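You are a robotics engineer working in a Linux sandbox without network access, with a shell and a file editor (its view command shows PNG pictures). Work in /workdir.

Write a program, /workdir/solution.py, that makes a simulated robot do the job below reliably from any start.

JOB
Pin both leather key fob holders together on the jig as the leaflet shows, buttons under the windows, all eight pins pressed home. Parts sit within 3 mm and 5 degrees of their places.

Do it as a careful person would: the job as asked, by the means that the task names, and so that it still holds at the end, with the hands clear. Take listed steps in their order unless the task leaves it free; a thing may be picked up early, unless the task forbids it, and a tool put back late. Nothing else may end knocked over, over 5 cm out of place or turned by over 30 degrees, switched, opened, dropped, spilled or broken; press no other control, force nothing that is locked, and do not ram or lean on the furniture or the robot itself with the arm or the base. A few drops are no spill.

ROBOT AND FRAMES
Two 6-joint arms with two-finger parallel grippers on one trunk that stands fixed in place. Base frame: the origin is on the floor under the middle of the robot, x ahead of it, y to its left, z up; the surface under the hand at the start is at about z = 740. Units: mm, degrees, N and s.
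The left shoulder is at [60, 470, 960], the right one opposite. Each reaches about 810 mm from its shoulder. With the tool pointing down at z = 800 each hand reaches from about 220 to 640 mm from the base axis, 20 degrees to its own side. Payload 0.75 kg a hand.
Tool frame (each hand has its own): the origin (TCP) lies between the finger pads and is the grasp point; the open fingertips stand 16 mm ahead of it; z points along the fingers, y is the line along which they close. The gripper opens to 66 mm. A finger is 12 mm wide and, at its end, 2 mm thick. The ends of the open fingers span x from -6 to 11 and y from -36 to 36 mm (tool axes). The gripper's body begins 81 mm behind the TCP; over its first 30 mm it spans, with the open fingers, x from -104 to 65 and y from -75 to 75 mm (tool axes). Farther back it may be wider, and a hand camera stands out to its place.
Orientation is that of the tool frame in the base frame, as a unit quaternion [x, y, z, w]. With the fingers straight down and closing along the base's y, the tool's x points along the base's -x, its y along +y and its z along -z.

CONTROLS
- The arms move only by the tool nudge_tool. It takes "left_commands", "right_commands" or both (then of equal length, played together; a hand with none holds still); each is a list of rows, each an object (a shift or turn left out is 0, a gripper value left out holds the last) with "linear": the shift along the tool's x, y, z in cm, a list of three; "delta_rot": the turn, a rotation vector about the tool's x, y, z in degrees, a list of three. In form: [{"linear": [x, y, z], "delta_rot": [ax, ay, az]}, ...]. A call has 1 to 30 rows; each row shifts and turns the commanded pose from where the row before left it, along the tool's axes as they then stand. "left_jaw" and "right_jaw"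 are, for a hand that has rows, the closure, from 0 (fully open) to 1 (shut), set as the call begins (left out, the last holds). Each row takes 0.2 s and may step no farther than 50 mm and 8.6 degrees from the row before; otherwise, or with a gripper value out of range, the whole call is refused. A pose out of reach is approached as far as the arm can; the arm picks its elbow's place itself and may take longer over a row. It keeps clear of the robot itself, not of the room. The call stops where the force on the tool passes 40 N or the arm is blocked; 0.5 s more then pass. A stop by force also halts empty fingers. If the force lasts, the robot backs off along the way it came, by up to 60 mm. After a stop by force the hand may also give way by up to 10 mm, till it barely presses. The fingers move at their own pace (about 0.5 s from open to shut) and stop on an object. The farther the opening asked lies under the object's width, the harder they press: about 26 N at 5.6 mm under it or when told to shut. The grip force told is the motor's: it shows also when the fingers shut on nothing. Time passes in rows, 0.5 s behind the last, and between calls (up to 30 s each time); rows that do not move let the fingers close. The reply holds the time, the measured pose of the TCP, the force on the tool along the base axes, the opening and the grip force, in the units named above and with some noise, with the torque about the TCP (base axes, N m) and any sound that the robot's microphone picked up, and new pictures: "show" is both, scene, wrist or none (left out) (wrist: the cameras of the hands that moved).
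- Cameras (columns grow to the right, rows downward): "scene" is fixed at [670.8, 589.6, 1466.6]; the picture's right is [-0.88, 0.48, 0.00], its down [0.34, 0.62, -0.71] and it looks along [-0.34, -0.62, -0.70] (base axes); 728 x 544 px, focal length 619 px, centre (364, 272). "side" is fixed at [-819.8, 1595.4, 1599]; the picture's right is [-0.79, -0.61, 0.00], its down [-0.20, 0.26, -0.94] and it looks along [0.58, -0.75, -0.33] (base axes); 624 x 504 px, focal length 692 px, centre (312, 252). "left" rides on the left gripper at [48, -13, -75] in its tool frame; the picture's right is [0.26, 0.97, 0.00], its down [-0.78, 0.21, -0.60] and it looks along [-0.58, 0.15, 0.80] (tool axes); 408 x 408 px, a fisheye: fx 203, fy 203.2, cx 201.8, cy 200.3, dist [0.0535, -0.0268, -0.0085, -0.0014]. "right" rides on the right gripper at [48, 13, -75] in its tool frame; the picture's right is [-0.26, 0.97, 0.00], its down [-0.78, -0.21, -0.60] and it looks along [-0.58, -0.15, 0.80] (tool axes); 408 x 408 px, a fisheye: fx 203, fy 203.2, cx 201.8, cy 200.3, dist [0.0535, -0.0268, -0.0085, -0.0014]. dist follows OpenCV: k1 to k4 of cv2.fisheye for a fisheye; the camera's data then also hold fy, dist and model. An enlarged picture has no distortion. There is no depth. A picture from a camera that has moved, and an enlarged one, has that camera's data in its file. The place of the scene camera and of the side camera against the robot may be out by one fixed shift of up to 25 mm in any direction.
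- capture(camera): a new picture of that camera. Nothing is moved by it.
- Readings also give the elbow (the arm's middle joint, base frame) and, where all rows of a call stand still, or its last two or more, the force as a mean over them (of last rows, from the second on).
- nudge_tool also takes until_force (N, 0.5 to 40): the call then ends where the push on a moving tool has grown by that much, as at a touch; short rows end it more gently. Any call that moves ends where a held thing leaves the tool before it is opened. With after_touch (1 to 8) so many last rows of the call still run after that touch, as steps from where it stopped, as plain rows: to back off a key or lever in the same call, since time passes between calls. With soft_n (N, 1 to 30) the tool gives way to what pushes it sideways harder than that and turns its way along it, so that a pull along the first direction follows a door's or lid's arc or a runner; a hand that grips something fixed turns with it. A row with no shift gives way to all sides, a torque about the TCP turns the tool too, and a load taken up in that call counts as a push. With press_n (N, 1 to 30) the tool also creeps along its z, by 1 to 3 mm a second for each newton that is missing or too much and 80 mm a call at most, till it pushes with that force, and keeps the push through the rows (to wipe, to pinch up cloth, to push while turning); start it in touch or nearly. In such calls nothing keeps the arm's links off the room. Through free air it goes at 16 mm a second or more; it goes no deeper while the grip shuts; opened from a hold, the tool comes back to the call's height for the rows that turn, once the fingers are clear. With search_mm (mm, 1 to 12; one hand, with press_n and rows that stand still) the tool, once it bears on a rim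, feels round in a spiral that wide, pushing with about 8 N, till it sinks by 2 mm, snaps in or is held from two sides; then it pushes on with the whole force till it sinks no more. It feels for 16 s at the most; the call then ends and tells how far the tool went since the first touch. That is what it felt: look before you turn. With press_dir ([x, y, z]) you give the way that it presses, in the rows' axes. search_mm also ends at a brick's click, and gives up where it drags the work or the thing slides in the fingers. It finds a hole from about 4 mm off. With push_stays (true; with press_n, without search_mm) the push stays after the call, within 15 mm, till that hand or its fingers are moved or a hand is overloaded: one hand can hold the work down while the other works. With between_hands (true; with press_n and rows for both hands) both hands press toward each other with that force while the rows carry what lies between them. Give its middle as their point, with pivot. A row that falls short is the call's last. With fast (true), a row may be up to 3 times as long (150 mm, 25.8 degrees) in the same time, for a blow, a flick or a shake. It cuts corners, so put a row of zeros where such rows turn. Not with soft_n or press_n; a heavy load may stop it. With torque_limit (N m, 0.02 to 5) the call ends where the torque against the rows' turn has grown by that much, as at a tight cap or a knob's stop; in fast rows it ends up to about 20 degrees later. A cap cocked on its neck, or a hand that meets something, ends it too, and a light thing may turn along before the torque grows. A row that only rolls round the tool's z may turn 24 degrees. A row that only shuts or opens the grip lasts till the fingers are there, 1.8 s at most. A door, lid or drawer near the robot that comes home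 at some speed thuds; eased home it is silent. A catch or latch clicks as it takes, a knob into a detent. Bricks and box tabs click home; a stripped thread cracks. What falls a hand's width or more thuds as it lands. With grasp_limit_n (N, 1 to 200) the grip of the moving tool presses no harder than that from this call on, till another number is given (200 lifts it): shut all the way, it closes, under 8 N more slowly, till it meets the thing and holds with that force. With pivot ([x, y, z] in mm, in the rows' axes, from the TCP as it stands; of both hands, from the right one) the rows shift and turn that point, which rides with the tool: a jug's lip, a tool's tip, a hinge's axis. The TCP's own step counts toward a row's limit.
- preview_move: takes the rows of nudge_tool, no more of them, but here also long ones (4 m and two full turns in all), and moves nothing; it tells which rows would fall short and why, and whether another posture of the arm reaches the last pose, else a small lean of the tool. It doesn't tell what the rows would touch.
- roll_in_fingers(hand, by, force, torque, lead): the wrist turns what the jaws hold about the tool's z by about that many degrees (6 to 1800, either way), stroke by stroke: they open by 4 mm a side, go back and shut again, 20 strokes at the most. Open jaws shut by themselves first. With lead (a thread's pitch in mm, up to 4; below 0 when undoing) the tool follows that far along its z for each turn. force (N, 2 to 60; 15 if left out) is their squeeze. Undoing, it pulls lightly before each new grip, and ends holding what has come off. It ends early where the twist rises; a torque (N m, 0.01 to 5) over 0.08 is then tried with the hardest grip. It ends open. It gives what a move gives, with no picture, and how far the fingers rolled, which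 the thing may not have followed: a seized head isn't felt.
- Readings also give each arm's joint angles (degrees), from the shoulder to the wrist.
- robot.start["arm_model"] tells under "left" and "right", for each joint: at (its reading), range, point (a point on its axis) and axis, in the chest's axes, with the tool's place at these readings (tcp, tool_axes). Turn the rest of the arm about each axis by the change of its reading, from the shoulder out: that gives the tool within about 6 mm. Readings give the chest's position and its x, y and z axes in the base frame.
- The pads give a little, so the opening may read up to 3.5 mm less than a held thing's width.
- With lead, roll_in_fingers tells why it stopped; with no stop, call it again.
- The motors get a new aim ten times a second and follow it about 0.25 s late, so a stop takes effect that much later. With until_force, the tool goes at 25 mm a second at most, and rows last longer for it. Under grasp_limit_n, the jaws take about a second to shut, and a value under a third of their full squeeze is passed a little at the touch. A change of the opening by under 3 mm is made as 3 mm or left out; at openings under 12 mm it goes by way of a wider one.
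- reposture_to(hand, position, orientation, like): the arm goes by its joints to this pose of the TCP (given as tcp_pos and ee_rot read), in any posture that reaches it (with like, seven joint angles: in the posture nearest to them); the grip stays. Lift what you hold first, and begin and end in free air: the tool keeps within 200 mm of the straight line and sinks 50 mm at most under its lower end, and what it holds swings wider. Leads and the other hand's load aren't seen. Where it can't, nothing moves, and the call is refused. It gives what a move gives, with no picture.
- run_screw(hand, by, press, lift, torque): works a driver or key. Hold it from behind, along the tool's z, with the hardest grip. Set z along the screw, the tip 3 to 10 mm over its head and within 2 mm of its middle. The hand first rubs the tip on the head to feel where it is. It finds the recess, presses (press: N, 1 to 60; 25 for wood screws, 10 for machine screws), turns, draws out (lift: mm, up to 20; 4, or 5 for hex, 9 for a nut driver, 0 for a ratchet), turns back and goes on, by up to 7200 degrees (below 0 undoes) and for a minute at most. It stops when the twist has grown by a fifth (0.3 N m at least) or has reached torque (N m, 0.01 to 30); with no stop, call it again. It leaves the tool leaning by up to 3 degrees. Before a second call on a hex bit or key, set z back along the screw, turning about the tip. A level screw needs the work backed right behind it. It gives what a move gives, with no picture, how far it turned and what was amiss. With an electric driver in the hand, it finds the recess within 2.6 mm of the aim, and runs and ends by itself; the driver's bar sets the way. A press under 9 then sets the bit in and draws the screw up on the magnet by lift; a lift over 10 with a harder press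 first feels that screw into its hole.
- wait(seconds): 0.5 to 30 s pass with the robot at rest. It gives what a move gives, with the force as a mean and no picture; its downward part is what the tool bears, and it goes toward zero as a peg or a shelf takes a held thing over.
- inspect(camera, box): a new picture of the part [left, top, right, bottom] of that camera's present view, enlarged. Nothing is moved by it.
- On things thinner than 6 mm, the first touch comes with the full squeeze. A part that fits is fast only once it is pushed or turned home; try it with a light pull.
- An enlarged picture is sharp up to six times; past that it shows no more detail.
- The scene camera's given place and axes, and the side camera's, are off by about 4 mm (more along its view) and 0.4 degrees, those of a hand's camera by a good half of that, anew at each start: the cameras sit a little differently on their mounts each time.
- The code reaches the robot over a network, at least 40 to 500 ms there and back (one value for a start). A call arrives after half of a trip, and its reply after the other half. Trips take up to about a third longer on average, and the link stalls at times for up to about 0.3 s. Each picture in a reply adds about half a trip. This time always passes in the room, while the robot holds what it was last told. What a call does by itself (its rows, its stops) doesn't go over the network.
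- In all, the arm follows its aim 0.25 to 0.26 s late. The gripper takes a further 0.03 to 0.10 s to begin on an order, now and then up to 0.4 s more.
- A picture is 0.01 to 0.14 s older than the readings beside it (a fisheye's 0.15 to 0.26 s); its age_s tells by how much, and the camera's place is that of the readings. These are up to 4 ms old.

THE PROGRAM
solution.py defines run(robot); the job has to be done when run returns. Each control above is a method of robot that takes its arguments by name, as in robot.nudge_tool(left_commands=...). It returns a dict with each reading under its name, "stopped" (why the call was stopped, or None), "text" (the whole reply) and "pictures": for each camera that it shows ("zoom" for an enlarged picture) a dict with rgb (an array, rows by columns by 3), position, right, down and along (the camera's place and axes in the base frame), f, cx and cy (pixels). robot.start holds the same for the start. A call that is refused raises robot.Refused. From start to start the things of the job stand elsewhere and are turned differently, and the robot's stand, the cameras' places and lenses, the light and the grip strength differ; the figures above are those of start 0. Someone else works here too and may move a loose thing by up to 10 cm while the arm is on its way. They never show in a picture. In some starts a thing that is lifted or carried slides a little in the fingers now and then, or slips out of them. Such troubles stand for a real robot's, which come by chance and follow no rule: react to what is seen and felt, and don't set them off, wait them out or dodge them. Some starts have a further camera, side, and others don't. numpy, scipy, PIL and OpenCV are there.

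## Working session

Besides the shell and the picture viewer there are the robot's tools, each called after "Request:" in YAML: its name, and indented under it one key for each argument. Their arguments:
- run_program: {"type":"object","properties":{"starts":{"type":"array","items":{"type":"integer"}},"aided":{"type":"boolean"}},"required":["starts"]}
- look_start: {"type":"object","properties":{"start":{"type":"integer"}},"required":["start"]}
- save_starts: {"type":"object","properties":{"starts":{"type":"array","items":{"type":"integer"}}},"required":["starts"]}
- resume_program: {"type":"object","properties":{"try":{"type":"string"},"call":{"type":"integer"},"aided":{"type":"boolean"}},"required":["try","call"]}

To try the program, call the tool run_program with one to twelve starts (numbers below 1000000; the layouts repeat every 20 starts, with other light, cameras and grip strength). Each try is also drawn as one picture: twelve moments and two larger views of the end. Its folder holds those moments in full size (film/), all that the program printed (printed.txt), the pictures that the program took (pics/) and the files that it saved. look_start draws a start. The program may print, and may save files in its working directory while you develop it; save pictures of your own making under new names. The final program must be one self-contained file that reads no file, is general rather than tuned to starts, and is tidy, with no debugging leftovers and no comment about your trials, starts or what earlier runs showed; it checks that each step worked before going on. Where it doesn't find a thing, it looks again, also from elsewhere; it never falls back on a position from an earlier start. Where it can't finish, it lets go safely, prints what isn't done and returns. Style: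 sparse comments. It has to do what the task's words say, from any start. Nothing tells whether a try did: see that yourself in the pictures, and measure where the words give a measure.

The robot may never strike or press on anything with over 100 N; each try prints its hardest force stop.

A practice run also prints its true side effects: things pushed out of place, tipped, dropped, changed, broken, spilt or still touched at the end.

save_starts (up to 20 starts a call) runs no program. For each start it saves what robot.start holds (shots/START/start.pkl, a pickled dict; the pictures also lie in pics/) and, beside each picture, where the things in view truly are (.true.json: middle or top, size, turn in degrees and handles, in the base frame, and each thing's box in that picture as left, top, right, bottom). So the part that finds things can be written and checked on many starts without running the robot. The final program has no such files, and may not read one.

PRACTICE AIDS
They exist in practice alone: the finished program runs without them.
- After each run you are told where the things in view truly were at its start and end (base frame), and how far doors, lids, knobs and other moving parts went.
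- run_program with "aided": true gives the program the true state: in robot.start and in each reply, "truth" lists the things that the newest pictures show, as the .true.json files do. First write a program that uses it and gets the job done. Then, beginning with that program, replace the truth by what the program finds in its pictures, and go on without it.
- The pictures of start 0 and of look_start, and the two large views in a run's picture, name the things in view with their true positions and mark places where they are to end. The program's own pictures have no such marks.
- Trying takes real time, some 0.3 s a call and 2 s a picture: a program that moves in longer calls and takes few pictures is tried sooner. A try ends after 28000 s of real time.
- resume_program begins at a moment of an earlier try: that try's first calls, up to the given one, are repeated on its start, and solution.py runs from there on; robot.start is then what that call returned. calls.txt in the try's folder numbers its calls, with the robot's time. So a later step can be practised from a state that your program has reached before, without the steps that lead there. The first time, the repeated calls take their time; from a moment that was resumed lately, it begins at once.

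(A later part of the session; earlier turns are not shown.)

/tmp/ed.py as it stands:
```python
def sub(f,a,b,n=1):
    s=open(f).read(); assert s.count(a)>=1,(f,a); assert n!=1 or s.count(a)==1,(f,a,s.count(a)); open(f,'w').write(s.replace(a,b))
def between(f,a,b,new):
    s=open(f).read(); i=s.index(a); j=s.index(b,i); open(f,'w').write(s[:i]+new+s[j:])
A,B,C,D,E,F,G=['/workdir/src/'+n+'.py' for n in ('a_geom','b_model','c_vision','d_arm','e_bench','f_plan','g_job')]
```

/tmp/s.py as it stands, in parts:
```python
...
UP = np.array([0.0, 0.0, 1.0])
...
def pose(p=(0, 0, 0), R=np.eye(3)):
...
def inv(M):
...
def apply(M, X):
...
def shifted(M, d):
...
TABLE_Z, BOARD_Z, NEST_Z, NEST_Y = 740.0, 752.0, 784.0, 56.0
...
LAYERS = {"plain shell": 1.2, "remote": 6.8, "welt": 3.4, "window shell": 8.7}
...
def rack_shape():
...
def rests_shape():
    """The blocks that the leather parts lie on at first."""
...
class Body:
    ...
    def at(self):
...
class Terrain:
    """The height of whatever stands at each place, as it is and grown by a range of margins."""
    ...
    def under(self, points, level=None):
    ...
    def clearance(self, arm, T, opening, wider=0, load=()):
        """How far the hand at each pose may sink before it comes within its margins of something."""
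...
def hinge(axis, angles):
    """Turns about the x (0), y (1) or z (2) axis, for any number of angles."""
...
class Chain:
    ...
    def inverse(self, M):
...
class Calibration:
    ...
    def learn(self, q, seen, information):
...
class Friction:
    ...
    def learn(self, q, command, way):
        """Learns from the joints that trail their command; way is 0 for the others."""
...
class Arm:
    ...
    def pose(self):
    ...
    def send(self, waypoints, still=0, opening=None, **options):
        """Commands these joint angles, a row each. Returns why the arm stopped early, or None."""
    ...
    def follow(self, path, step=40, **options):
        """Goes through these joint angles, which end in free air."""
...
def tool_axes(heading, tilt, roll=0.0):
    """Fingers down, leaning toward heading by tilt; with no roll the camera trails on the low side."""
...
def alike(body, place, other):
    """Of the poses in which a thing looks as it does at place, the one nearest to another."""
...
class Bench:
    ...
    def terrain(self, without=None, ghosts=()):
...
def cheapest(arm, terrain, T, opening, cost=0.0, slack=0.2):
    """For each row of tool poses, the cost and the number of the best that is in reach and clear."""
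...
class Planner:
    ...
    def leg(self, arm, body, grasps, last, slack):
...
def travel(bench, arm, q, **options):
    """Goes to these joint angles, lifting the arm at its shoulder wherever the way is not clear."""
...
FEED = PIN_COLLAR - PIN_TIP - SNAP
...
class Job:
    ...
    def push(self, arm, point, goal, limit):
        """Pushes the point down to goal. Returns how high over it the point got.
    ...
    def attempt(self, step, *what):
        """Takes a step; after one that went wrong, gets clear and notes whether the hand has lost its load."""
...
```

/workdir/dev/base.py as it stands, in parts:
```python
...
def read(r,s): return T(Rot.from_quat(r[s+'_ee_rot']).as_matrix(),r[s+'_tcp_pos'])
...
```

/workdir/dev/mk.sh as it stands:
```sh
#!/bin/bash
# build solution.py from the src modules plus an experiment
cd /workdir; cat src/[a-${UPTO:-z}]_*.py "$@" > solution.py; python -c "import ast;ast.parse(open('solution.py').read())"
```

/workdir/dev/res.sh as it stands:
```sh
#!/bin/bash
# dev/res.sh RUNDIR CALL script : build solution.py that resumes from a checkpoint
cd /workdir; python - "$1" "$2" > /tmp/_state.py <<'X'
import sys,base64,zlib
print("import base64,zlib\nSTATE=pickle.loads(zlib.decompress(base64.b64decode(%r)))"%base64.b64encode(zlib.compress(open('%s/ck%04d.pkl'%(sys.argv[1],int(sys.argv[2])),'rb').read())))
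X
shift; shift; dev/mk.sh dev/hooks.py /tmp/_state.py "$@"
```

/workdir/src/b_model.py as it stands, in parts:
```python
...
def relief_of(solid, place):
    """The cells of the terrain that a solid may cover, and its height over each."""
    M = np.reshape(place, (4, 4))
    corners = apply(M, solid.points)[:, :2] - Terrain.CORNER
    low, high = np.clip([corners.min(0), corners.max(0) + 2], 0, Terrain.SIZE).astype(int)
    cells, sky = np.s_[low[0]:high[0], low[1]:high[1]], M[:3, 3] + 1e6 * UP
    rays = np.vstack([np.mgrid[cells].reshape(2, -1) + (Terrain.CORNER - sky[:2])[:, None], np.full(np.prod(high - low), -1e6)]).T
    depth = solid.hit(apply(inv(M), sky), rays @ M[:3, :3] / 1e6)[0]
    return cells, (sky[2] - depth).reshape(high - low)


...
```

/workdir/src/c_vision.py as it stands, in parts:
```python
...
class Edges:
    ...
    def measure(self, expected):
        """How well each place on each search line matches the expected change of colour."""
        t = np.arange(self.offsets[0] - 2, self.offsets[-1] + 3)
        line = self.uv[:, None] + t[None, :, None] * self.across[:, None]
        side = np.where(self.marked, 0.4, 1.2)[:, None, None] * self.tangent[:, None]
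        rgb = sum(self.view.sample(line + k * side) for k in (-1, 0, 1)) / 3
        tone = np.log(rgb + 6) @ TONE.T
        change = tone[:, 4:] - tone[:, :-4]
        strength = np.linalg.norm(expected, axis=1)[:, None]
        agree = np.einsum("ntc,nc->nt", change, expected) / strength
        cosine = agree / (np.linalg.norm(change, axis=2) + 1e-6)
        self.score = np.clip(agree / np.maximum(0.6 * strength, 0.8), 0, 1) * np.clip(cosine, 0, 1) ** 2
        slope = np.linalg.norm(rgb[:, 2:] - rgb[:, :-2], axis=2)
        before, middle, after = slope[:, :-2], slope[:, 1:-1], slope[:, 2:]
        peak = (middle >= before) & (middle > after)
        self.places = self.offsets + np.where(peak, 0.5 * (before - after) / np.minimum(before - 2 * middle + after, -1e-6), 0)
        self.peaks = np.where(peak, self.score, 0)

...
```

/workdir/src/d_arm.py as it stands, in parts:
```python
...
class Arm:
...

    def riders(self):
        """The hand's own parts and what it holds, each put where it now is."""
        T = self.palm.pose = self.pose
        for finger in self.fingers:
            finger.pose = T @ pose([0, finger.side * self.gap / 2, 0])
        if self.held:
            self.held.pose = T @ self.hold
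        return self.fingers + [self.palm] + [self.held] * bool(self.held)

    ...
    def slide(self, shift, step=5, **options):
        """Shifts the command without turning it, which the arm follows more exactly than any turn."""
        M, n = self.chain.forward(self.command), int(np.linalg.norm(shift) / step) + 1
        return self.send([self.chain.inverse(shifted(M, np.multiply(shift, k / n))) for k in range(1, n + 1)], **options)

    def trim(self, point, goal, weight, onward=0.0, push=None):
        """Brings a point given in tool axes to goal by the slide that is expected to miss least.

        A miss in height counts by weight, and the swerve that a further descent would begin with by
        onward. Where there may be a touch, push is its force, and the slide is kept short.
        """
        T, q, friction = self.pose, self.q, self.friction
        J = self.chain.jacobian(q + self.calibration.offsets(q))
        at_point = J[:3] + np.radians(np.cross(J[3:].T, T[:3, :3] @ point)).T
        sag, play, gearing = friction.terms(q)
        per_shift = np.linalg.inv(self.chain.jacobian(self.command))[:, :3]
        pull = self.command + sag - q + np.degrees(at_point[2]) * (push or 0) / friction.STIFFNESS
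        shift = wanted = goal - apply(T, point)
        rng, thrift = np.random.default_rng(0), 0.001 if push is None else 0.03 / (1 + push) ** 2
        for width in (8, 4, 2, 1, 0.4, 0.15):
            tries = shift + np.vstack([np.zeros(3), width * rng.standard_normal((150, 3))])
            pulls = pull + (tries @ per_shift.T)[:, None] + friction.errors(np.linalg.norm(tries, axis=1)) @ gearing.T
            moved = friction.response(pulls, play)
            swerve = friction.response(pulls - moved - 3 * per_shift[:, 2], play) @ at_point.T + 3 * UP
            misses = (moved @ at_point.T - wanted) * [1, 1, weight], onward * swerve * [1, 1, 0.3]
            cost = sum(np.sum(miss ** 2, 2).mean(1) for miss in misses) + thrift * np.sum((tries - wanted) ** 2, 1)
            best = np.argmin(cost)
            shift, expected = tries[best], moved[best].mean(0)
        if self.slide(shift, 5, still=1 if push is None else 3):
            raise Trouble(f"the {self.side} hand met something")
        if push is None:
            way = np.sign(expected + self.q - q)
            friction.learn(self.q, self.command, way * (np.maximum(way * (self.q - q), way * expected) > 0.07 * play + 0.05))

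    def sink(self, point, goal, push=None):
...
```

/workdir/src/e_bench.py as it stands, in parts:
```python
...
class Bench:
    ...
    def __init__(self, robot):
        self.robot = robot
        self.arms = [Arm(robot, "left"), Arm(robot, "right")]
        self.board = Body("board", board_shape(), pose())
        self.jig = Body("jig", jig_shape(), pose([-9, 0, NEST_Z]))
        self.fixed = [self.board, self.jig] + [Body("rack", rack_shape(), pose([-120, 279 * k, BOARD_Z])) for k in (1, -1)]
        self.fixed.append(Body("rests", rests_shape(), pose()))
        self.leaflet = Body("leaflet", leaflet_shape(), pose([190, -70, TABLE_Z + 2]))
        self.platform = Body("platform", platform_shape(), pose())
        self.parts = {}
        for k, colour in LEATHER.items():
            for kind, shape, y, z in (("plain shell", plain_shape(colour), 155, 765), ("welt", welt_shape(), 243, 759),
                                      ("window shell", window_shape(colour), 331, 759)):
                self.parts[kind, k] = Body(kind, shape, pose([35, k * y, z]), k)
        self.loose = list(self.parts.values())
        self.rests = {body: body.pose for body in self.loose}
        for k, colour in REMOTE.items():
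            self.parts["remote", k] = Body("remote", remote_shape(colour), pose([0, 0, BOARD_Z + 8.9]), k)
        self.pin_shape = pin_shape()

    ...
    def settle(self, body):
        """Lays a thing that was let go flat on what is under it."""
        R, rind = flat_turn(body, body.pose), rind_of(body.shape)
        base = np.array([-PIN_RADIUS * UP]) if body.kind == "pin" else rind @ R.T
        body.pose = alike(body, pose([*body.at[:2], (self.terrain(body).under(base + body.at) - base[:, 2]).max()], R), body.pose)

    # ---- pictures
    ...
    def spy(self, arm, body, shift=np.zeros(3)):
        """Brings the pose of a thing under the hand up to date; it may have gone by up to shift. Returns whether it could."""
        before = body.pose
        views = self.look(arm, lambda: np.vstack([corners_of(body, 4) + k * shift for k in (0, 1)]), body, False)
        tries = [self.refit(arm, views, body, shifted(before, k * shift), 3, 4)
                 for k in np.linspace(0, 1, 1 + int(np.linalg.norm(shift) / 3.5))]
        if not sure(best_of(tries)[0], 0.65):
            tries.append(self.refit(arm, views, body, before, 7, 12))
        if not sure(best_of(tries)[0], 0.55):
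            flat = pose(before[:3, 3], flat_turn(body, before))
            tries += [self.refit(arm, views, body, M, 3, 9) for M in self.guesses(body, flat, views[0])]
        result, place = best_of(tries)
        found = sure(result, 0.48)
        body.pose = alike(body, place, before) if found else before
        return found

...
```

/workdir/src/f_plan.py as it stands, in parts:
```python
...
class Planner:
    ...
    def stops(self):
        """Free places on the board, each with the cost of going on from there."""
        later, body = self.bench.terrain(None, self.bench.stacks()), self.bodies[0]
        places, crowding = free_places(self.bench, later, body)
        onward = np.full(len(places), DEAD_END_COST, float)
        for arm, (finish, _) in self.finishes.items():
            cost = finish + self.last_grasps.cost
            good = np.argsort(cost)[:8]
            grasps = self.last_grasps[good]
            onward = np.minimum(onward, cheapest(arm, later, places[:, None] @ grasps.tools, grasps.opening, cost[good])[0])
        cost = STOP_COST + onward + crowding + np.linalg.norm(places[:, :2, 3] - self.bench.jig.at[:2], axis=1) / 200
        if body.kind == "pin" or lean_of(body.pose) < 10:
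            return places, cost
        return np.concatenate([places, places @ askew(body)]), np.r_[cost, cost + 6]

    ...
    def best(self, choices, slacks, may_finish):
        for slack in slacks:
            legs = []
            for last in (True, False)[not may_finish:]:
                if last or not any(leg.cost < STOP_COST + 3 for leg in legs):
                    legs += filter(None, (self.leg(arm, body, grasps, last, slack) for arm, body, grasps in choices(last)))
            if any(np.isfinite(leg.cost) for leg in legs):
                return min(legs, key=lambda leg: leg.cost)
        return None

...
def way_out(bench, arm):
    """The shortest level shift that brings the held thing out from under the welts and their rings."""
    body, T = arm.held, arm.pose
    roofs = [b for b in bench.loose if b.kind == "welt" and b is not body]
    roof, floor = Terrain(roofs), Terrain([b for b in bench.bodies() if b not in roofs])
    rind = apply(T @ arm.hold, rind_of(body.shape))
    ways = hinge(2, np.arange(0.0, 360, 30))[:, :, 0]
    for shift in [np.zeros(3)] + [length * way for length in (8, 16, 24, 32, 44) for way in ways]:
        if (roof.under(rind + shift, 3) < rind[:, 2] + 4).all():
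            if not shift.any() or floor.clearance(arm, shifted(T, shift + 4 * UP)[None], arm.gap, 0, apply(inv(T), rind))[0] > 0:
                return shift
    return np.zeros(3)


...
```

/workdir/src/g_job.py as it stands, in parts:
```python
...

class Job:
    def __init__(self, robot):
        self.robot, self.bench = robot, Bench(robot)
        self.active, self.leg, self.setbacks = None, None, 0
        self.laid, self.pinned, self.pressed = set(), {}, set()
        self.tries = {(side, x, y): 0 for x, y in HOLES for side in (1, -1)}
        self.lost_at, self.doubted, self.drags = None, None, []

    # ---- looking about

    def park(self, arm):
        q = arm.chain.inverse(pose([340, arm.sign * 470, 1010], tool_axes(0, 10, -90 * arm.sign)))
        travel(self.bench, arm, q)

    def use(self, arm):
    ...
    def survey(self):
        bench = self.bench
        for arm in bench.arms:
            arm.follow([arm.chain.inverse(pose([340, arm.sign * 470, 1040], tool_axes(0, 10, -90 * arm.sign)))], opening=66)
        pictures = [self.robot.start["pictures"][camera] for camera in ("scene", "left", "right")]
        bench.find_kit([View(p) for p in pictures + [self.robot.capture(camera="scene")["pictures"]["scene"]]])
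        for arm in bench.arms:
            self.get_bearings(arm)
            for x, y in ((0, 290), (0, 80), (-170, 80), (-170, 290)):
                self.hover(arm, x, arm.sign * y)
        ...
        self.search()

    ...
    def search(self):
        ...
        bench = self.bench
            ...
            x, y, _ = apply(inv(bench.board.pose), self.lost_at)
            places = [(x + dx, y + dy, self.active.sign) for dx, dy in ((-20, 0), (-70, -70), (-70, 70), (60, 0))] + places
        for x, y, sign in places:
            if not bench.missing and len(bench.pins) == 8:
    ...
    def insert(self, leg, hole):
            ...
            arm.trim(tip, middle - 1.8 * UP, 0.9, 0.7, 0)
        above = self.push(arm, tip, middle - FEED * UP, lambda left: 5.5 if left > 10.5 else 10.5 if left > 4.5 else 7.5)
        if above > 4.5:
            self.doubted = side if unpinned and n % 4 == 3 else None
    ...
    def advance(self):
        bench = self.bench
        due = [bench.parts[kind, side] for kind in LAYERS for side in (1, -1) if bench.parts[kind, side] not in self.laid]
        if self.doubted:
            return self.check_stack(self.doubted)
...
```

```bash
cd /workdir && cp -r src /tmp/src_pre_tidy && python - <<'X'
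exec(open('/tmp/ed.py').read())
sub(B,"""    rays = np.vstack([np.mgrid[cells].reshape(2, -1) + (Terrain.CORNER - sky[:2])[:, None], np.full(np.prod(high - low), -1e6)]).T
""","""    aside = np.mgrid[cells].reshape(2, -1).T + (Terrain.CORNER - sky[:2])
    rays = np.column_stack([aside, np.full(len(aside), -1e6)])
""")
sub(C,"""        self.places = self.offsets + np.where(peak, 0.5 * (before - after) / np.minimum(before - 2 * middle + after, -1e-6), 0)
""","""        curve = np.minimum(before - 2 * middle + after, -1e-6)
        self.places = self.offsets + np.where(peak, 0.5 * (before - after) / curve, 0)
""")
sub(D,"""        return self.send([self.chain.inverse(shifted(M, np.multiply(shift, k / n))) for k in range(1, n + 1)], **options)
""","""        waypoints = [self.chain.inverse(shifted(M, np.multiply(shift, k / n))) for k in range(1, n + 1)]
        return self.send(waypoints, **options)
""")
sub(D,"""            friction.learn(self.q, self.command, way * (np.maximum(way * (self.q - q), way * expected) > 0.07 * play + 0.05))
""","""            trailing = np.maximum(way * (self.q - q), way * expected) > 0.07 * play + 0.05
            friction.learn(self.q, self.command, way * trailing)
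""")
sub(E,"""        self.fixed = [self.board, self.jig] + [Body("rack", rack_shape(), pose([-120, 279 * k, BOARD_Z])) for k in (1, -1)]
        self.fixed.append(Body("rests", rests_shape(), pose()))
""","""        racks = [Body("rack", rack_shape(), pose([-120, 279 * k, BOARD_Z])) for k in (1, -1)]
        self.fixed = [self.board, self.jig, *racks, Body("rests", rests_shape(), pose())]
""")
sub(E,"""        body.pose = alike(body, pose([*body.at[:2], (self.terrain(body).under(base + body.at) - base[:, 2]).max()], R), body.pose)
""","""        z = (self.terrain(body).under(base + body.at) - base[:, 2]).max()
        body.pose = alike(body, pose([*body.at[:2], z], R), body.pose)
""")
sub(E,'''"""Brings the pose of a thing under the hand up to date; it may have gone by up to shift. Returns whether it could."""''',
 '''"""Updates the pose of a thing under the hand, which may have gone by up to shift. Returns whether it could."""''')
sub(F,"""            onward = np.minimum(onward, cheapest(arm, later, places[:, None] @ grasps.tools, grasps.opening, cost[good])[0])
""","""            fetching, _ = cheapest(arm, later, places[:, None] @ grasps.tools, grasps.opening, cost[good])
            onward = np.minimum(onward, fetching)
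""")
sub(F,"""                    legs += filter(None, (self.leg(arm, body, grasps, last, slack) for arm, body, grasps in choices(last)))
""","""                    legs += filter(None, (self.leg(*choice, last, slack) for choice in choices(last)))
""")
sub(F,"""    ways = hinge(2, np.arange(0.0, 360, 30))[:, :, 0]
    for shift in""","""    ways, load = hinge(2, np.arange(0.0, 360, 30))[:, :, 0], apply(inv(T), rind)
    for shift in""")
sub(F,"""floor.clearance(arm, shifted(T, shift + 4 * UP)[None], arm.gap, 0, apply(inv(T), rind))[0] > 0:""","""floor.clearance(arm, shifted(T, shift + 4 * UP)[None], arm.gap, 0, load)[0] > 0:""")
sub(G,"""            arm.follow([arm.chain.inverse(pose([340, arm.sign * 470, 1040], tool_axes(0, 10, -90 * arm.sign)))], opening=66)
""","""            arm.follow([arm.waiting_posture(1040)], opening=66)
""")
sub(G,"""        q = arm.chain.inverse(pose([340, arm.sign * 470, 1010], tool_axes(0, 10, -90 * arm.sign)))
        travel(self.bench, arm, q)
""","""        travel(self.bench, arm, arm.waiting_posture(1010))
""")
sub(D,"""    def riders(self):
""","""    def waiting_posture(self, height):
        \"\"\"Joint angles that keep the arm at its own side, out of the way.\"\"\"
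        return self.chain.inverse(pose([340, self.sign * 470, height], tool_axes(0, 10, -90 * self.sign)))

    def riders(self):
""")
sub(G,"""            places = [(x + dx, y + dy, self.active.sign) for dx, dy in ((-20, 0), (-70, -70), (-70, 70), (60, 0))] + places
""","""            around = ((-20, 0), (-70, -70), (-70, 70), (60, 0))
            places = [(x + dx, y + dy, self.active.sign) for dx, dy in around] + places
""")
sub(G,"""        above = self.push(arm, tip, middle - FEED * UP, lambda left: 5.5 if left > 10.5 else 10.5 if left > 4.5 else 7.5)
""","""        above = self.push(arm, tip, middle - FEED * UP, feeding_force)
""")
sub(G,"""

class Job:
""","""

def feeding_force(left):
    \"\"\"How hard a pin may be pushed with so many mm of its way through the leather left.\"\"\"
    return 5.5 if left > 10.5 else 10.5 if left > 4.5 else 7.5


class Job:
""")
sub(G,"""        due = [bench.parts[kind, side] for kind in LAYERS for side in (1, -1) if bench.parts[kind, side] not in self.laid]
""","""        parts = [bench.parts[kind, side] for kind in LAYERS for side in (1, -1)]
        due = [body for body in parts if body not in self.laid]
""")
X
awk 'length > 120 {print FILENAME": "FNR": "length}' src/*.py; ls runs/042_start31/ck* | head -30; grep -n "DRAG\|TROUBLE" runs/042_start46/dbg.txt | head -30; grep -n "PICK\|STOP\|TROUBLE\|DRAG" runs/042_start31/dbg.txt | head -20
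```

```text
runs/042_start31/ck0097.pkl
runs/042_start31/ck0162.pkl
runs/042_start31/ck0196.pkl
runs/042_start31/ck0202.pkl
runs/042_start31/ck0221.pkl
runs/042_start31/ck0229.pkl
runs/042_start31/ck0249.pkl
runs/042_start31/ck0272.pkl
runs/042_start31/ck0293.pkl
runs/042_start31/ck0311.pkl
runs/042_start31/ck0353.pkl
runs/042_start31/ck0402.pkl
runs/042_start31/ck0457.pkl
runs/042_start31/ck0502.pkl
runs/042_start31/ck0542.pkl
runs/042_start31/ck0579.pkl
runs/042_start31/ck0625.pkl
runs/042_start31/ck0671.pkl
runs/042_start31/ck0695.pkl
runs/042_start31/ck0729.pkl
runs/042_start31/ck0779.pkl
runs/042_start31/ck0831.pkl
runs/042_start31/ck0839.pkl
runs/042_start31/ck0847.pkl
runs/042_start31/ck0898.pkl
runs/042_start31/ck0949.pkl
runs/042_start31/ck0988.pkl
runs/042_start31/ck1040.pkl
runs/042_start31/ck1074.pkl
runs/042_start31/ck1129.pkl
470:[519] TROUBLE Trying again: the brass pin is no longer where it was.
578:[631] TROUBLE Trying again: the brass pin needs another grasp.
761:[808] DRAG ['brass pin at [ 123.9 -331.6  746.1] head -94 pitch 0.1']
776:[833] DRAGGED ['brass pin at [ 128.4 -332.3  745.6] head -94 pitch -0.2'] right head -13 tilt 21 camz 0.4 yz -0.0
777:[833] DRAG ['brass pin at [ 128.4 -332.3  745.6] head -94 pitch -0.2']
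792:[852] DRAGGED ['brass pin at [ 121.9 -331.7  745.5] head -92 pitch -0.5'] right head -15 tilt 10 camz 0.2 yz -0.0
793:[852] DRAG ['brass pin at [ 121.9 -331.7  745.5] head -92 pitch -0.5']
803:[865] DRAGGED ['brass pin at [ 122.1 -331.6  745.5] head -93 pitch -0.4'] right head -13 tilt 10 camz 0.2 yz -0.0
804:[865] TROUBLE Trying again: the right hand met something.
805:[867] DRAG ['brass pin at [ 122.1 -331.6  745.5] head -93 pitch -0.4']
821:[887] DRAGGED ['brass pin at [ 133.5 -334.3  745.4] head -93 pitch 0.1'] right head -0 tilt 20 camz -0.3 yz -0.0
63:[97] PICK left tan plain shell at [ 35. 155. 765.] rot [0. 0. 0.] head -0 tilt 25 camz 0.4 yz 0.0 w 58.0 open 66.0 cost 2.0 last True
138:[162] PICK right green plain shell at [  35. -155.  765.] rot [0. 0. 0.] head -0 tilt 25 camz 0.4 yz 0.0 w 58.0 open 66.0 cost 2.0 last True
172:[196] PICK right black remote at [121.6  13.2 762.2] rot [-17.3  24.2 -68.1] head 34 tilt 30 camz -0.5 yz 0.2 w 58.0 open 66.0 cost 16.75 last True
175:[200] TROUBLE Trying again: the black remote needs another grasp.
176:[202] DRAG ['black remote at [126.    3.6 756.8] rot [-18.3  25.2 -71.3]']
191:[221] DRAGGED ['black remote at [134.3   4.3 757.5] rot [ -1.6  20.5 -85.3]'] right head 45 tilt 39 camz 0.6 yz -0.0
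192:[221] PICK right black remote at [134.3   4.3 757.5] rot [ -1.6  20.5 -85.3] head 22 tilt 33 camz 0.5 yz -0.2 w 58.0 open 66.0 cost 14.11 last True
195:[227] TROUBLE Trying again: the black remote needs another grasp.
196:[229] DRAG ['black remote at [136.8   4.4 748.6] rot [ -0.    0.8 -86.8]']
209:[247] DRAGGED ['black remote at [137.6   2.8 748.6] rot [ -0.1   0.1 -87. ]'] right head 60 tilt 49 camz -0.8 yz 0.0
210:[247] TROUBLE Trying again: the black remote did not budge.
211:[249] DRAG ['black remote at [137.6   2.8 748.6] rot [ -0.1   0.1 -87. ]']
224:[270] DRAGGED ['black remote at [137.4   2.7 748.7] rot [ -0.2  -1.1 -86.2]'] left head -62 tilt 50 camz -0.8 yz -0.0
225:[270] TROUBLE Trying again: the black remote did not budge.
226:[272] DRAG ['black remote at [137.4   2.7 748.7] rot [ -0.2  -1.1 -86.2]']
242:[293] DRAGGED ['black remote at [146.4 -18.9 748.3] rot [  0.3  -0.2 -86.8]'] right head 60 tilt 40 camz 0.6 yz -0.0
243:[293] DRAG ['black remote at [146.4 -18.9 748.3] rot [  0.3  -0.2 -86.8]']
261:[311] DRAGGED ['black remote at [144.8 -45.2 748.2] rot [  0.1   0.3 -86.8]'] right head 62 tilt 38 camz 0.6 yz -0.0
262:[311] PICK right black remote at [144.8 -45.2 748.2] rot [  0.1   0.3 -86.8] head 3 tilt 30 camz 0.5 yz -0.0 w 58.0 open 66.0 cost 10.85 last True
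296:[353] PICK left blue remote at [ 99.5  78.1 760.6] rot [ 0.7 -0.1 21.5] head -69 tilt 39 camz 0.6 yz -0.0 w 58.0 open 66.0 cost 8.48 last True
```

```bash
cd /workdir && cat > dev/e_next.py <<'X'
def _work(self):
    p=self.progress
    for _ in range(16):
        self.attempt(self.advance)
        if self.progress>p: break
Job.work=_work
Job.finish=lambda self:None
X
dev/res.sh runs/042_start31 202 dev/e_next.py
```

```text
(no output)
```

Request:
resume_program:
  try: "042_start31"
  call: 202
  aided: true

```text
start 31: the program ran to its end; ended at 380 s after 64 calls; force stops 0; side effects: none; picture: runs/043_start31/film.png
truly, at the start (base frame, mm): plain shell middle [505.0, 120.0, 763.0], turned 0.0 degrees; car remote middle [595.0, -29.0, 757.0], turned -75.0 degrees; ring welt middle [488.0, 208.0, 761.0], turned 0.0 degrees; window shell middle [505.0, 296.0, 765.0], turned 0.0 degrees; plain shell middle [505.0, -190.0, 763.0], turned 0.0 degrees; car remote middle [569.0, 44.0, 761.0], turned 21.0 degrees; ring welt middle [489.0, -278.0, 761.0], turned 0.0 degrees; window shell middle [505.0, -366.0, 765.0], turned 0.0 degrees; stitching pin middle [326.0, 348.0, 752.0], turned 74.0 degrees; stitching pin middle [588.0, 301.0, 752.0], turned -28.0 degrees; stitching pin middle [447.0, 348.0, 752.0], turned 98.0 degrees; stitching pin middle [390.0, 331.0, 758.0], turned 26.0 degrees; stitching pin middle [426.0, -212.0, 758.0], turned 12.0 degrees; stitching pin middle [619.0, -306.0, 746.0], turned -152.0 degrees; stitching pin middle [384.0, -299.0, 758.0], turned -13.0 degrees; stitching pin middle [323.0, -157.0, 758.0], turned 2.0 degrees
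truly, at the end (base frame, mm): plain shell middle [460.0, 21.0, 783.0], turned 0.0 degrees; car remote middle [460.0, 21.0, 791.0], turned 0.0 degrees; ring welt middle [488.0, 208.0, 761.0], turned 0.0 degrees; window shell middle [505.0, 296.0, 765.0], turned 0.0 degrees; plain shell middle [460.0, -91.0, 783.0], turned 0.0 degrees; car remote middle [569.0, 44.0, 761.0], turned 21.0 degrees; ring welt middle [489.0, -278.0, 761.0], turned 0.0 degrees; window shell middle [505.0, -366.0, 765.0], turned 0.0 degrees; stitching pin middle [326.0, 349.0, 752.0], turned 74.0 degrees; stitching pin middle [588.0, 301.0, 752.0], turned -49.0 degrees; stitching pin middle [447.0, 348.0, 752.0], turned 97.0 degrees; stitching pin middle [390.0, 331.0, 758.0], turned 26.0 degrees; stitching pin middle [426.0, -212.0, 758.0], turned 12.0 degrees; stitching pin middle [619.0, -306.0, 746.0], turned -152.0 degrees; stitching pin middle [384.0, -299.0, 758.0], turned -13.0 degrees; stitching pin middle [323.0, -157.0, 758.0], turned 2.0 degrees
Not done: the brown welt is not on the jig; the tan window shell is not on the jig; the brown welt is not on the jig; the green window shell is not on the jig; the blue remote is not on the jig; 8 of the eight pins are not pressed home.
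```

```bash
cd /workdir && ls runs | tail -3 && grep -v "reg \|sink\|push \|sharp" runs/043_start31/dbg.txt | cut -c1-220 | head -60
```

```text
042_start54
042_start56
043_start31
[202] PICK right black remote at [126.    3.6 756.8] rot [-18.3  25.2 -71.3] head 28 tilt 33 camz 0.5 yz -0.1 w 58.0 open 66.0 cost 33.56 last False
[206]     spy [-0.64  2.04 -0.18 -0.07  1.13 -0.07] ['0.92/334'] o001_spy.jpg
[212]     spy [-0.12 -0.21 -0.38 -0.03  0.18 -0.1 ] ['0.88/328'] o002_spy.jpg
[212]    steered [ 0.83 15.34] [-0.58 -0.69  0.08]
[215]     home_in [-0.39  1.19 -0.24] -> [-0.39  1.19 -0.24] 0 calls None
[216]       truth car remote [596. -27. 757.] yaw -75.0 tilt 30
[216]     jaws 0 56.8 32.4
[217]       truth car remote [596. -29. 777.] yaw -76.0 tilt 31
[217] STOP black remote [ -47. -320.  768.] head -173 tilt 37 camz 0.6 yz -0.1
[218]       truth car remote [ 470. -326.  812.] yaw 108.0 tilt 37
[219]       truth car remote [ 424. -355.  783.] yaw 88.0 tilt 25
[222]     hold [ 1.35 -0.04  0.21 -0.51 -0.15 -0.01] 0.88/338 gap 56.8 o003_hold.jpg
[223]       truth car remote [ 425. -355.  776.] yaw 88.0 tilt 24
[224]       truth car remote [ 426. -354.  773.] yaw 88.0 tilt 25
[225]       truth car remote [ 425. -355.  771.] yaw 88.0 tilt 24
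[226]       truth car remote [ 425. -355.  769.] yaw 88.0 tilt 25
[228]       truth car remote [ 429. -357.  761.] yaw 89.0 tilt 0
[228]     jaws 66.0 66.1 0.0
[229] PICK right black remote at [ -45.6 -320.   760.9] rot [ 0.   0.  88.3] head 88 tilt 35 camz 0.6 yz 0.0 w 35.0 open 49.0 cost 1.36 last True
[233]     spy [ 4.55 -2.62  0.18  0.08 -0.04  0.26] ['1.00/369'] o004_spy.jpg
[239]     spy [-0.06  0.09 -0.04 -0.18 -0.06  0.06] ['1.00/374'] o005_spy.jpg
[239]    steered [0.26 9.59] [-0.26  0.41 -0.75]
[245]     home_in [-0.89  0.47  0.93] -> [ 0.18  0.22 -0.18] 1 calls None
[246]     jaws 0 33.6 32.1
[247]       truth car remote [ 428. -357.  787.] yaw 88.0 tilt 0
[247] LAY black remote head -0 tilt 35 camz 0.6 yz -0.0
[248]       truth car remote [ 481. -229.  810.] yaw -154.0 tilt 42
[249]       truth car remote [460.  23. 814.] yaw 0 tilt 0
[252]     hold [ 0.21 -0.11  0.36 -0.03  0.65  0.13] 0.90/339 gap 33.6 o006_hold.jpg
[255]       truth car remote [460.  21. 800.] yaw 0 tilt 1
[259]     hold [-0.04 -0.01  0.19  0.01  0.15  0.02] 0.88/333 gap 33.6 o007_hold.jpg
[259]    steered [0.67 7.94] [ 0.43 -0.78  0.33]
[260]       truth car remote [460.  20. 794.] yaw 0 tilt 0
[261]       truth car remote [460.  21. 791.] yaw 0 tilt 1
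[261]   PUSHED -0.96
[262]     jaws 49.0 48.7 0.1
[266] RESULT black remote [-0.62 -0.15 -0.64  0.04 -0.27  0.25] 0.96/335 o008_result.jpg
[266] SAYS Not done: the brown welt is not on the jig; the tan window shell is not on the jig; the brown welt is not on the jig; the green window shell is not on the jig; the blue remote is not on the jig; 8 of the eight
[266] friction [-0.31 -0.55 -0.21 -0.01  0.06  0.01  0.28  0.27  0.35 -0.05 -0.05 -0.1 ]
[266] friction [-0.97  0.55 -0.05  0.03  0.09 -0.1  -0.17  0.16 -0.16  0.07  0.08 -0.06]
[266] END cpu 5.11 t 380.0
```

```bash
cd /workdir && ls runs/042_start46/ck08* && dev/res.sh runs/042_start46 808 dev/e_next.py
```

```text
runs/042_start46/ck0808.pkl
runs/042_start46/ck0833.pkl
runs/042_start46/ck0852.pkl
runs/042_start46/ck0867.pkl
runs/042_start46/ck0887.pkl
```

Request:
resume_program:
  try: "042_start46"
  call: 808
  aided: true

```text
start 46: the program ran to its end; ended at 1927 s after 317 calls; force stops 0; side effects: none; picture: runs/044_start46/film.png
truly, at the start (base frame, mm): plain shell middle [505.0, 120.0, 763.0], turned 0.0 degrees; car remote middle [353.0, 81.0, 761.0], turned 109.0 degrees; ring welt middle [489.0, 208.0, 761.0], turned 0.0 degrees; window shell middle [505.0, 296.0, 765.0], turned 0.0 degrees; plain shell middle [505.0, -190.0, 763.0], turned 0.0 degrees; car remote middle [584.0, 15.0, 761.0], turned 51.0 degrees; ring welt middle [489.0, -278.0, 761.0], turned 0.0 degrees; window shell middle [505.0, -366.0, 765.0], turned 0.0 degrees; stitching pin middle [431.0, 304.0, 758.0], turned 169.0 degrees; stitching pin middle [315.0, 21.0, 758.0], turned 55.0 degrees; stitching pin middle [383.0, 305.0, 758.0], turned -117.0 degrees; stitching pin middle [313.0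, 157.0, 758.0], turned -158.0 degrees; stitching pin middle [384.0, -279.0, 758.0], turned 98.0 degrees; stitching pin middle [435.0, -171.0, 758.0], turned 115.0 degrees; stitching pin middle [359.0, -67.0, 758.0], turned -32.0 degrees; stitching pin middle [593.0, -381.0, 746.0], turned -93.0 degrees
truly, at the end (base frame, mm): plain shell middle [461.0, 21.0, 783.0], turned 0.0 degrees; car remote middle [461.0, 21.0, 791.0], turned 0.0 degrees; ring welt middle [444.0, 21.0, 790.0], turned 0.0 degrees; window shell middle [461.0, 21.0, 798.0], turned 1.0 degrees; plain shell middle [461.0, -91.0, 783.0], turned 0.0 degrees; car remote middle [462.0, -91.0, 791.0], turned 0.0 degrees; ring welt middle [445.0, -91.0, 790.0], turned 0.0 degrees; window shell middle [461.0, -91.0, 798.0], turned 0.0 degrees; stitching pin middle [425.0, 42.0, 803.0], turned 67.0 degrees; stitching pin middle [425.0, -70.0, 803.0], turned 169.0 degrees; stitching pin middle [498.0, -113.0, 803.0], turned 166.0 degrees; stitching pin middle [425.0, -1.0, 802.0], turned 176.0 degrees; stitching pin middle [498.0, -1.0, 803.0], turned 176.0 degrees; stitching pin middle [498.0, -70.0, 802.0], turned 168.0 degrees; stitching pin middle [498.0, 42.0, 803.0], turned 119.0 degrees; stitching pin middle [597.0, -379.0, 746.0], turned 0.0 degrees
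Trying again: the brass pin did not budge.
Trying again: the brass pin did not budge.
Trying again: the brass pin did not budge.
Trying again: the brass pin did not budge.
Trying again: the brass pin did not budge.
Trying again: the brass pin did not budge.
Trying again: the brass pin did not budge.
Trying again: the brass pin did not budge.
Trying again: the brass pin did not budge.
Trying again: the brass pin did not budge.
Not done: 8 of the eight pins are not pressed home.
```

```bash
cd /workdir && grep -v "reg \|sink\|push \|sharp" runs/044_start46/dbg.txt | cut -c1-200 | head -150
```

```text
[808] DRAG ['brass pin at [ 123.9 -331.6  746.1] head -94 pitch 0.1']
[815]     spy [-0.06 -0.21 -0.01  0.04 -0.    0.9 ] ['0.69/120'] o001_spy.jpg
[816]     jaws 0 0.0 17.5
[820]       truth stitching pin [ 594. -381.  746.] yaw -3.0 tilt 90
[820]       trim 2.5 [ 0.6  -0.29  0.17]
[821]       trim 2.5 [ 0.02 -0.2   0.2 ]
[822]       trim 2.5 [ 1.81 -8.31  0.37]
[824]     jaws 40 39.9 0.0
[827]     spy [ 1.51  0.34 -0.16  0.23 -0.01 -0.38] ['0.73/94', '0.77/98', '0.75/96', '0.32/41', '0.34/44', '0.23/28', '0.22/27', '0.13/16', '0.10/12', '0.08/9'] o002_spy.jpg
[827] DRAGGED ['brass pin at [ 125.3 -331.5  745.9] head -94 pitch -0.2'] right head -14 tilt 11 camz 0.2 yz -0.0
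[827] TROUBLE Trying again: the brass pin did not budge.
[829] DRAG ['brass pin at [ 125.3 -331.5  745.9] head -94 pitch -0.2']
[834]     spy [ 0.74  0.05 -0.13 -0.26  0.02  0.31] ['0.79/112'] o003_spy.jpg
[835]     jaws 0 0.0 18.6
[841]       trim 2.5 [ 0.99 -0.53  0.91]
[842]       trim 2.5 [ 0.76 -0.43  0.9 ]
[843]       truth stitching pin [ 595. -380.  746.] yaw -6.0 tilt 89
[843]       trim 2.5 [-0.66  7.54  0.62]
[845]     jaws 40 39.9 0.0
[848]     spy [-0.14 -0.05 -0.09  0.08 -0.    0.97] ['0.81/85', '0.83/87', '0.82/85', '0.20/19', '0.20/8', '0.09/8', '0.10/5', '0.00/0', '0.00/0', '0.00/0'] o004_spy.jpg
[848] DRAGGED ['brass pin at [ 125.9 -331.4  745.7] head -92 pitch 0.0'] right head 1 tilt 20 camz -0.3 yz 0.0
[848] TROUBLE Trying again: the brass pin did not budge.
[850] DRAG ['brass pin at [ 125.9 -331.4  745.7] head -92 pitch 0.0']
[854]     spy [-0.01  0.09 -0.01  0.13 -0.01 -0.07] ['0.81/139'] o005_spy.jpg
[855]     jaws 0 0.0 18.4
[859]       truth stitching pin [ 596. -380.  746.] yaw -2.0 tilt 90
[859]       trim 2.5 [ 1.5  -0.16  1.18]
[860]       trim 2.5 [ 1.5  -0.16  1.18]
[861]       truth stitching pin [ 595. -381.  745.] yaw -17.0 tilt 86
[861]       trim 2.5 [-0.75  6.83  1.07]
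[863]     jaws 40 39.9 0.1
[866]     spy [-0.08 -0.26 -0.1  -0.02  0.    0.25] ['0.84/119', '0.85/121', '0.85/120', '0.15/20', '0.15/20', '0.07/8', '0.02/2', '0.03/3', '0.00/0', '0.00/0'] o006_spy.jpg
[866] DRAGGED ['brass pin at [ 125.8 -331.6  745.6] head -92 pitch -0.1'] right head 52 tilt 0 camz -0.0 yz 0.0
[866] TROUBLE Trying again: the brass pin did not budge.
[868] DRAG ['brass pin at [ 125.8 -331.6  745.6] head -92 pitch -0.1']
[873]     spy [-0.39 -0.09 -0.14  0.11 -0.    0.34] ['0.67/120'] o007_spy.jpg
[874]     jaws 0 0.0 17.9
[878]       trim 2.5 [ 0.65 -0.78  0.48]
[879]       trim 2.5 [ 0.25 -0.69  0.37]
[880]       trim 2.5 [ 2.54 -8.11  0.91]
[882]     jaws 40 39.9 0.1
[885]     spy [ 0.47  0.89 -0.13  0.21 -0.   -1.28] ['0.76/97', '0.77/98', '0.80/102', '0.35/45', '0.36/46', '0.19/24', '0.19/24', '0.06/7', '0.06/7', '0.05/5'] o008_spy.jpg
[885] DRAGGED ['brass pin at [ 125.9 -330.8  745.3] head -93 pitch -0.4'] right head -15 tilt 10 camz 0.2 yz 0.0
[885] TROUBLE Trying again: the brass pin did not budge.
[887] DRAG ['brass pin at [ 125.9 -330.8  745.3] head -93 pitch -0.4']
[893]     spy [-0.13 -0.03  0.    0.   -0.01  1.11] ['0.77/108'] o009_spy.jpg
[894]     jaws 0 0.0 18.6
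[899]       trim 2.5 [0.42 0.02 0.88]
[900]       trim 2.5 [0.75 0.01 0.99]
[901]       truth stitching pin [ 598. -380.  746.] yaw -3.0 tilt 90
[901]       trim 2.5 [1.77 0.06 1.11]
[902]       trim 2.5 [1.12 0.29 1.09]
[903]       truth stitching pin [ 600. -380.  746.] yaw -3.0 tilt 90
[903]       trim 2.5 [1.27 0.13 0.79]
[905]     jaws 40 39.9 0.2
[908]     spy [ 3.12  0.08 -0.08 -0.03  0.01 -1.04] ['0.75/114', '0.74/111', '0.71/109', '0.72/109'] o010_spy.jpg
[908] DRAGGED ['brass pin at [ 128.9 -330.7  745.2] head -93 pitch -0.4'] right head 29 tilt 11 camz 0.2 yz 0.0
[908] DRAG ['brass pin at [ 128.9 -330.7  745.2] head -93 pitch -0.4']
[912]     spy [ 0.64  0.07 -0.13  0.18 -0.01 -0.51] ['0.82/127'] o011_spy.jpg
[913]     jaws 0 0.0 18.6
[919]       trim 2.5 [0.92 0.43 1.25]
[920]       trim 2.5 [0.88 0.43 1.26]
[921]       trim 2.5 [-0.65  0.43  1.21]
[922]       trim 2.5 [-0.14  0.19  0.79]
[923]       trim 2.5 [0.49 0.34 0.6 ]
[924]       truth stitching pin [ 593. -380.  746.] yaw 177.0 tilt 90
[925]     jaws 40 39.9 0.1
[928]     spy [-6.5  -0.09 -0.19  0.15 -0.02  1.18] ['0.81/120', '0.76/113', '0.80/119', '0.77/114'] o012_spy.jpg
[928] DRAGGED ['brass pin at [ 123.  -330.8  744.9] head -92 pitch -0.7'] right head 31 tilt 19 camz 0.3 yz -0.0
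[928] DRAG ['brass pin at [ 123.  -330.8  744.9] head -92 pitch -0.7']
[932]     spy [ 0.02  0.16 -0.04  0.07 -0.01  0.22] ['0.80/128'] o013_spy.jpg
[933]     jaws 0 0.0 17.8
[939]       trim 2.5 [ 0.84 -0.5   1.95]
[940]       truth stitching pin [ 594. -380.  746.] yaw -176.0 tilt 90
[940]       trim 2.5 [ 1.89 -0.51  1.79]
[941]       trim 2.5 [ 1.75 -0.37  1.82]
[942]       trim 2.5 [-0.01 -0.37  1.75]
[943]       trim 2.5 [ 1.02 -0.24  1.41]
[945]     jaws 40 39.9 0.0
[948]     spy [ 6.17  0.02 -0.16  0.23  0.01 -0.88] ['0.76/125', '0.76/126', '0.74/122', '0.76/124'] o014_spy.jpg
[948] DRAGGED ['brass pin at [ 129.2 -330.6  744.7] head -93 pitch -1.0'] right head 29 tilt 20 camz 0.3 yz 0.0
[948] DRAG ['brass pin at [ 129.2 -330.6  744.7] head -93 pitch -1.0']
[952]     spy [ 0.41  0.05  0.07 -0.11  0.01 -0.35] ['0.82/129'] o015_spy.jpg
[953]     jaws 0 0.0 18.3
[958]       trim 2.5 [1.46 0.31 1.82]
[959]       trim 2.5 [1.54 0.31 1.76]
[960]       trim 2.5 [ 1.67 -7.61  1.98]
[962]     jaws 40 39.9 0.0
[965]     spy [-0.61 -0.18 -0.04 -0.08 -0.01  0.87] ['0.83/73', '0.81/72', '0.81/72', '0.22/25', '0.19/22', '0.16/19', '0.07/9', '0.08/10', '0.06/7', '0.05/6'] o016_spy.jpg
[965] DRAGGED ['brass pin at [ 129.  -330.7  744.7] head -92 pitch -0.8'] right head 30 tilt 21 camz 0.4 yz 0.0
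[965] TROUBLE Trying again: the brass pin did not budge.
[967] DRAG ['brass pin at [ 129.  -330.7  744.7] head -92 pitch -0.8']
[972]     spy [ 1.41  0.8   0.05 -0.08  0.    0.01] ['0.72/124'] o017_spy.jpg
[973]     jaws 0 0.0 17.6
[978]       trim 2.5 [ 1.15 -0.25  1.73]
[979]       trim 2.5 [ 1.02 -0.22  1.72]
[980]       trim 2.5 [ 0.5 -0.2  1.5]
[981]       trim 2.5 [-0.14 -0.12  1.49]
[982]       trim 2.5 [ 0.25 -0.23  0.68]
[984]     jaws 40 39.9 0.0
[987]     spy [-3.41 -0.3   0.09 -0.06 -0.    0.26] ['0.72/114', '0.74/117', '0.74/118', '0.75/119'] o018_spy.jpg
[987] DRAGGED ['brass pin at [ 127.  -330.2  744.9] head -92 pitch -0.7'] right head 46 tilt 20 camz -0.3 yz 0.0
[987] DRAG ['brass pin at [ 127.  -330.2  744.9] head -92 pitch -0.7']
[991]     spy [ 0.72 -0.56  0.   -0.28  0.01 -0.33] ['0.73/111'] o019_spy.jpg
[992]     jaws 0 0.0 17.8
[998]       trim 2.5 [ 1.63 -0.19  2.22]
[999]       trim 2.5 [ 1.53 -0.08  2.12]
[1000]       truth stitching pin [ 596. -380.  746.] yaw -13.0 tilt 89
[1000]       trim 2.5 [-1.07  7.56  1.52]
[1001]       truth stitching pin [ 595. -380.  746.] yaw 178.0 tilt 90
[1002]     jaws 40 39.9 0.2
[1005]     spy [-1.61 -1.48 -0.05 -0.03 -0.01  1.13] ['0.85/88', '0.84/87', '0.85/88', '0.15/15', '0.25/10', '0.15/9', '0.12/7', '0.02/1', '0.03/2', '0.00/0'] o020_spy.jpg
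[1005] DRAGGED ['brass pin at [ 126.1 -332.3  744.8] head -91 pitch -0.4'] right head 0 tilt 21 camz -0.4 yz 0.0
[1005] TROUBLE Trying again: the brass pin did not budge.
[1007] DRAG ['brass pin at [ 126.1 -332.3  744.8] head -91 pitch -0.4']
[1011]     spy [-0.77  0.75 -0.02  0.12 -0.   -0.19] ['0.84/124'] o021_spy.jpg
[1012]     jaws 0 0.0 18.4
[1017]       trim 2.5 [1.56 0.21 1.71]
[1018]       trim 2.5 [1.26 0.21 1.61]
[1019]       trim 2.5 [0.4  8.46 2.19]
[1021]     jaws 40 39.9 0.1
[1023]     REGFAIL right [0. 0. 0. 0. 0. 0.] 0.72/48 o022_reg.jpg
[1024]     spy [-0.15  0.1  -0.07 -0.   -0.    0.29] ['0.78/101', '0.78/101', '0.78/101', '0.17/18', '0.18/18', '0.06/5', '0.03/3', '0.00/0', '0.00/0', '0.00/0'] o023_spy.jpg
[1024] DRAGGED ['brass pin at [ 125.2 -331.4  744.7] head -91 pitch -0.5'] right head -30 tilt 40 camz 0.6 yz 0.0
[1024] TROUBLE Trying again: the brass pin did not budge.
[1026] DRAG ['brass pin at [ 125.2 -331.4  744.7] head -91 pitch -0.5']
[1030]     spy [ 0.78  0.26  0.04 -0.03  0.01 -0.51] ['0.78/135'] o024_spy.jpg
[1031]     jaws 0 0.0 18.4
[1036]       truth stitching pin [ 596. -381.  746.] yaw 16.0 tilt 90
[1036]       trim 2.5 [2.29 0.18 1.76]
[1037]       truth stitching pin [ 596. -380.  746.] yaw 5.0 tilt 90
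[1037]       trim 2.5 [2.38 0.17 1.57]
[1038]       truth stitching pin [ 597. -380.  746.] yaw 1.0 tilt 91
[1038]       trim 2.5 [ 3.69 -7.36  1.77]
[1040]     jaws 40 39.9 0.0
[1043]     spy [ 2.28  0.84  0.01  0.08 -0.01  0.69] ['0.75/97', '0.75/97', '0.74/96', '0.34/42', '0.27/33', '0.20/24', '0.18/22', '0.19/22', '0.15/17', '0.10/11'] o025_spy.jpg
[1043] DRAGGED ['brass pin at [ 128.3 -330.3  744.8] head -91 pitch -0.5'] right head 41 tilt 11 camz -0.2 yz -0.0
[1043] TROUBLE Trying again: the brass pin did not budge.
[1045] DRAG ['brass pin at [ 128.3 -330.3  744.8] head -91 pitch -0.5']
[1050]     spy [ 0.94 -1.35  0.49 -0.27  0.01 -1.22] ['0.69/98'] o026_spy.jpg
[1051]     jaws 0 0.0 17.9
[1055]       trim 2.5 [ 0.86 -0.39  1.43]
[1056]       trim 2.5 [ 0.72 -0.34  1.32]
[1057]       truth stitching pin [ 591. -380.  746.] yaw 179.0 tilt 90
[1057]       trim 2.5 [-1.75 -0.79 -3.56]
[1058]       trim 2.5 [-1.41  0.46 -2.6 ]
[1059]       trim 2.5 [-1.55 -0.63 -3.36]
[1061]     jaws 40 39.9 0.1
[1064]     spy [-6.2   0.34 -0.08 -0.1   0.    0.13] ['0.81/76', '0.80/78', '0.25/29', '0.03/4'] o027_spy.jpg
[1064] DRAGGED ['brass pin at [ 123.  -331.3  745.2] head -92 pitch -0.2'] right head -30 tilt 40 camz -0.6 yz -0.0
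```

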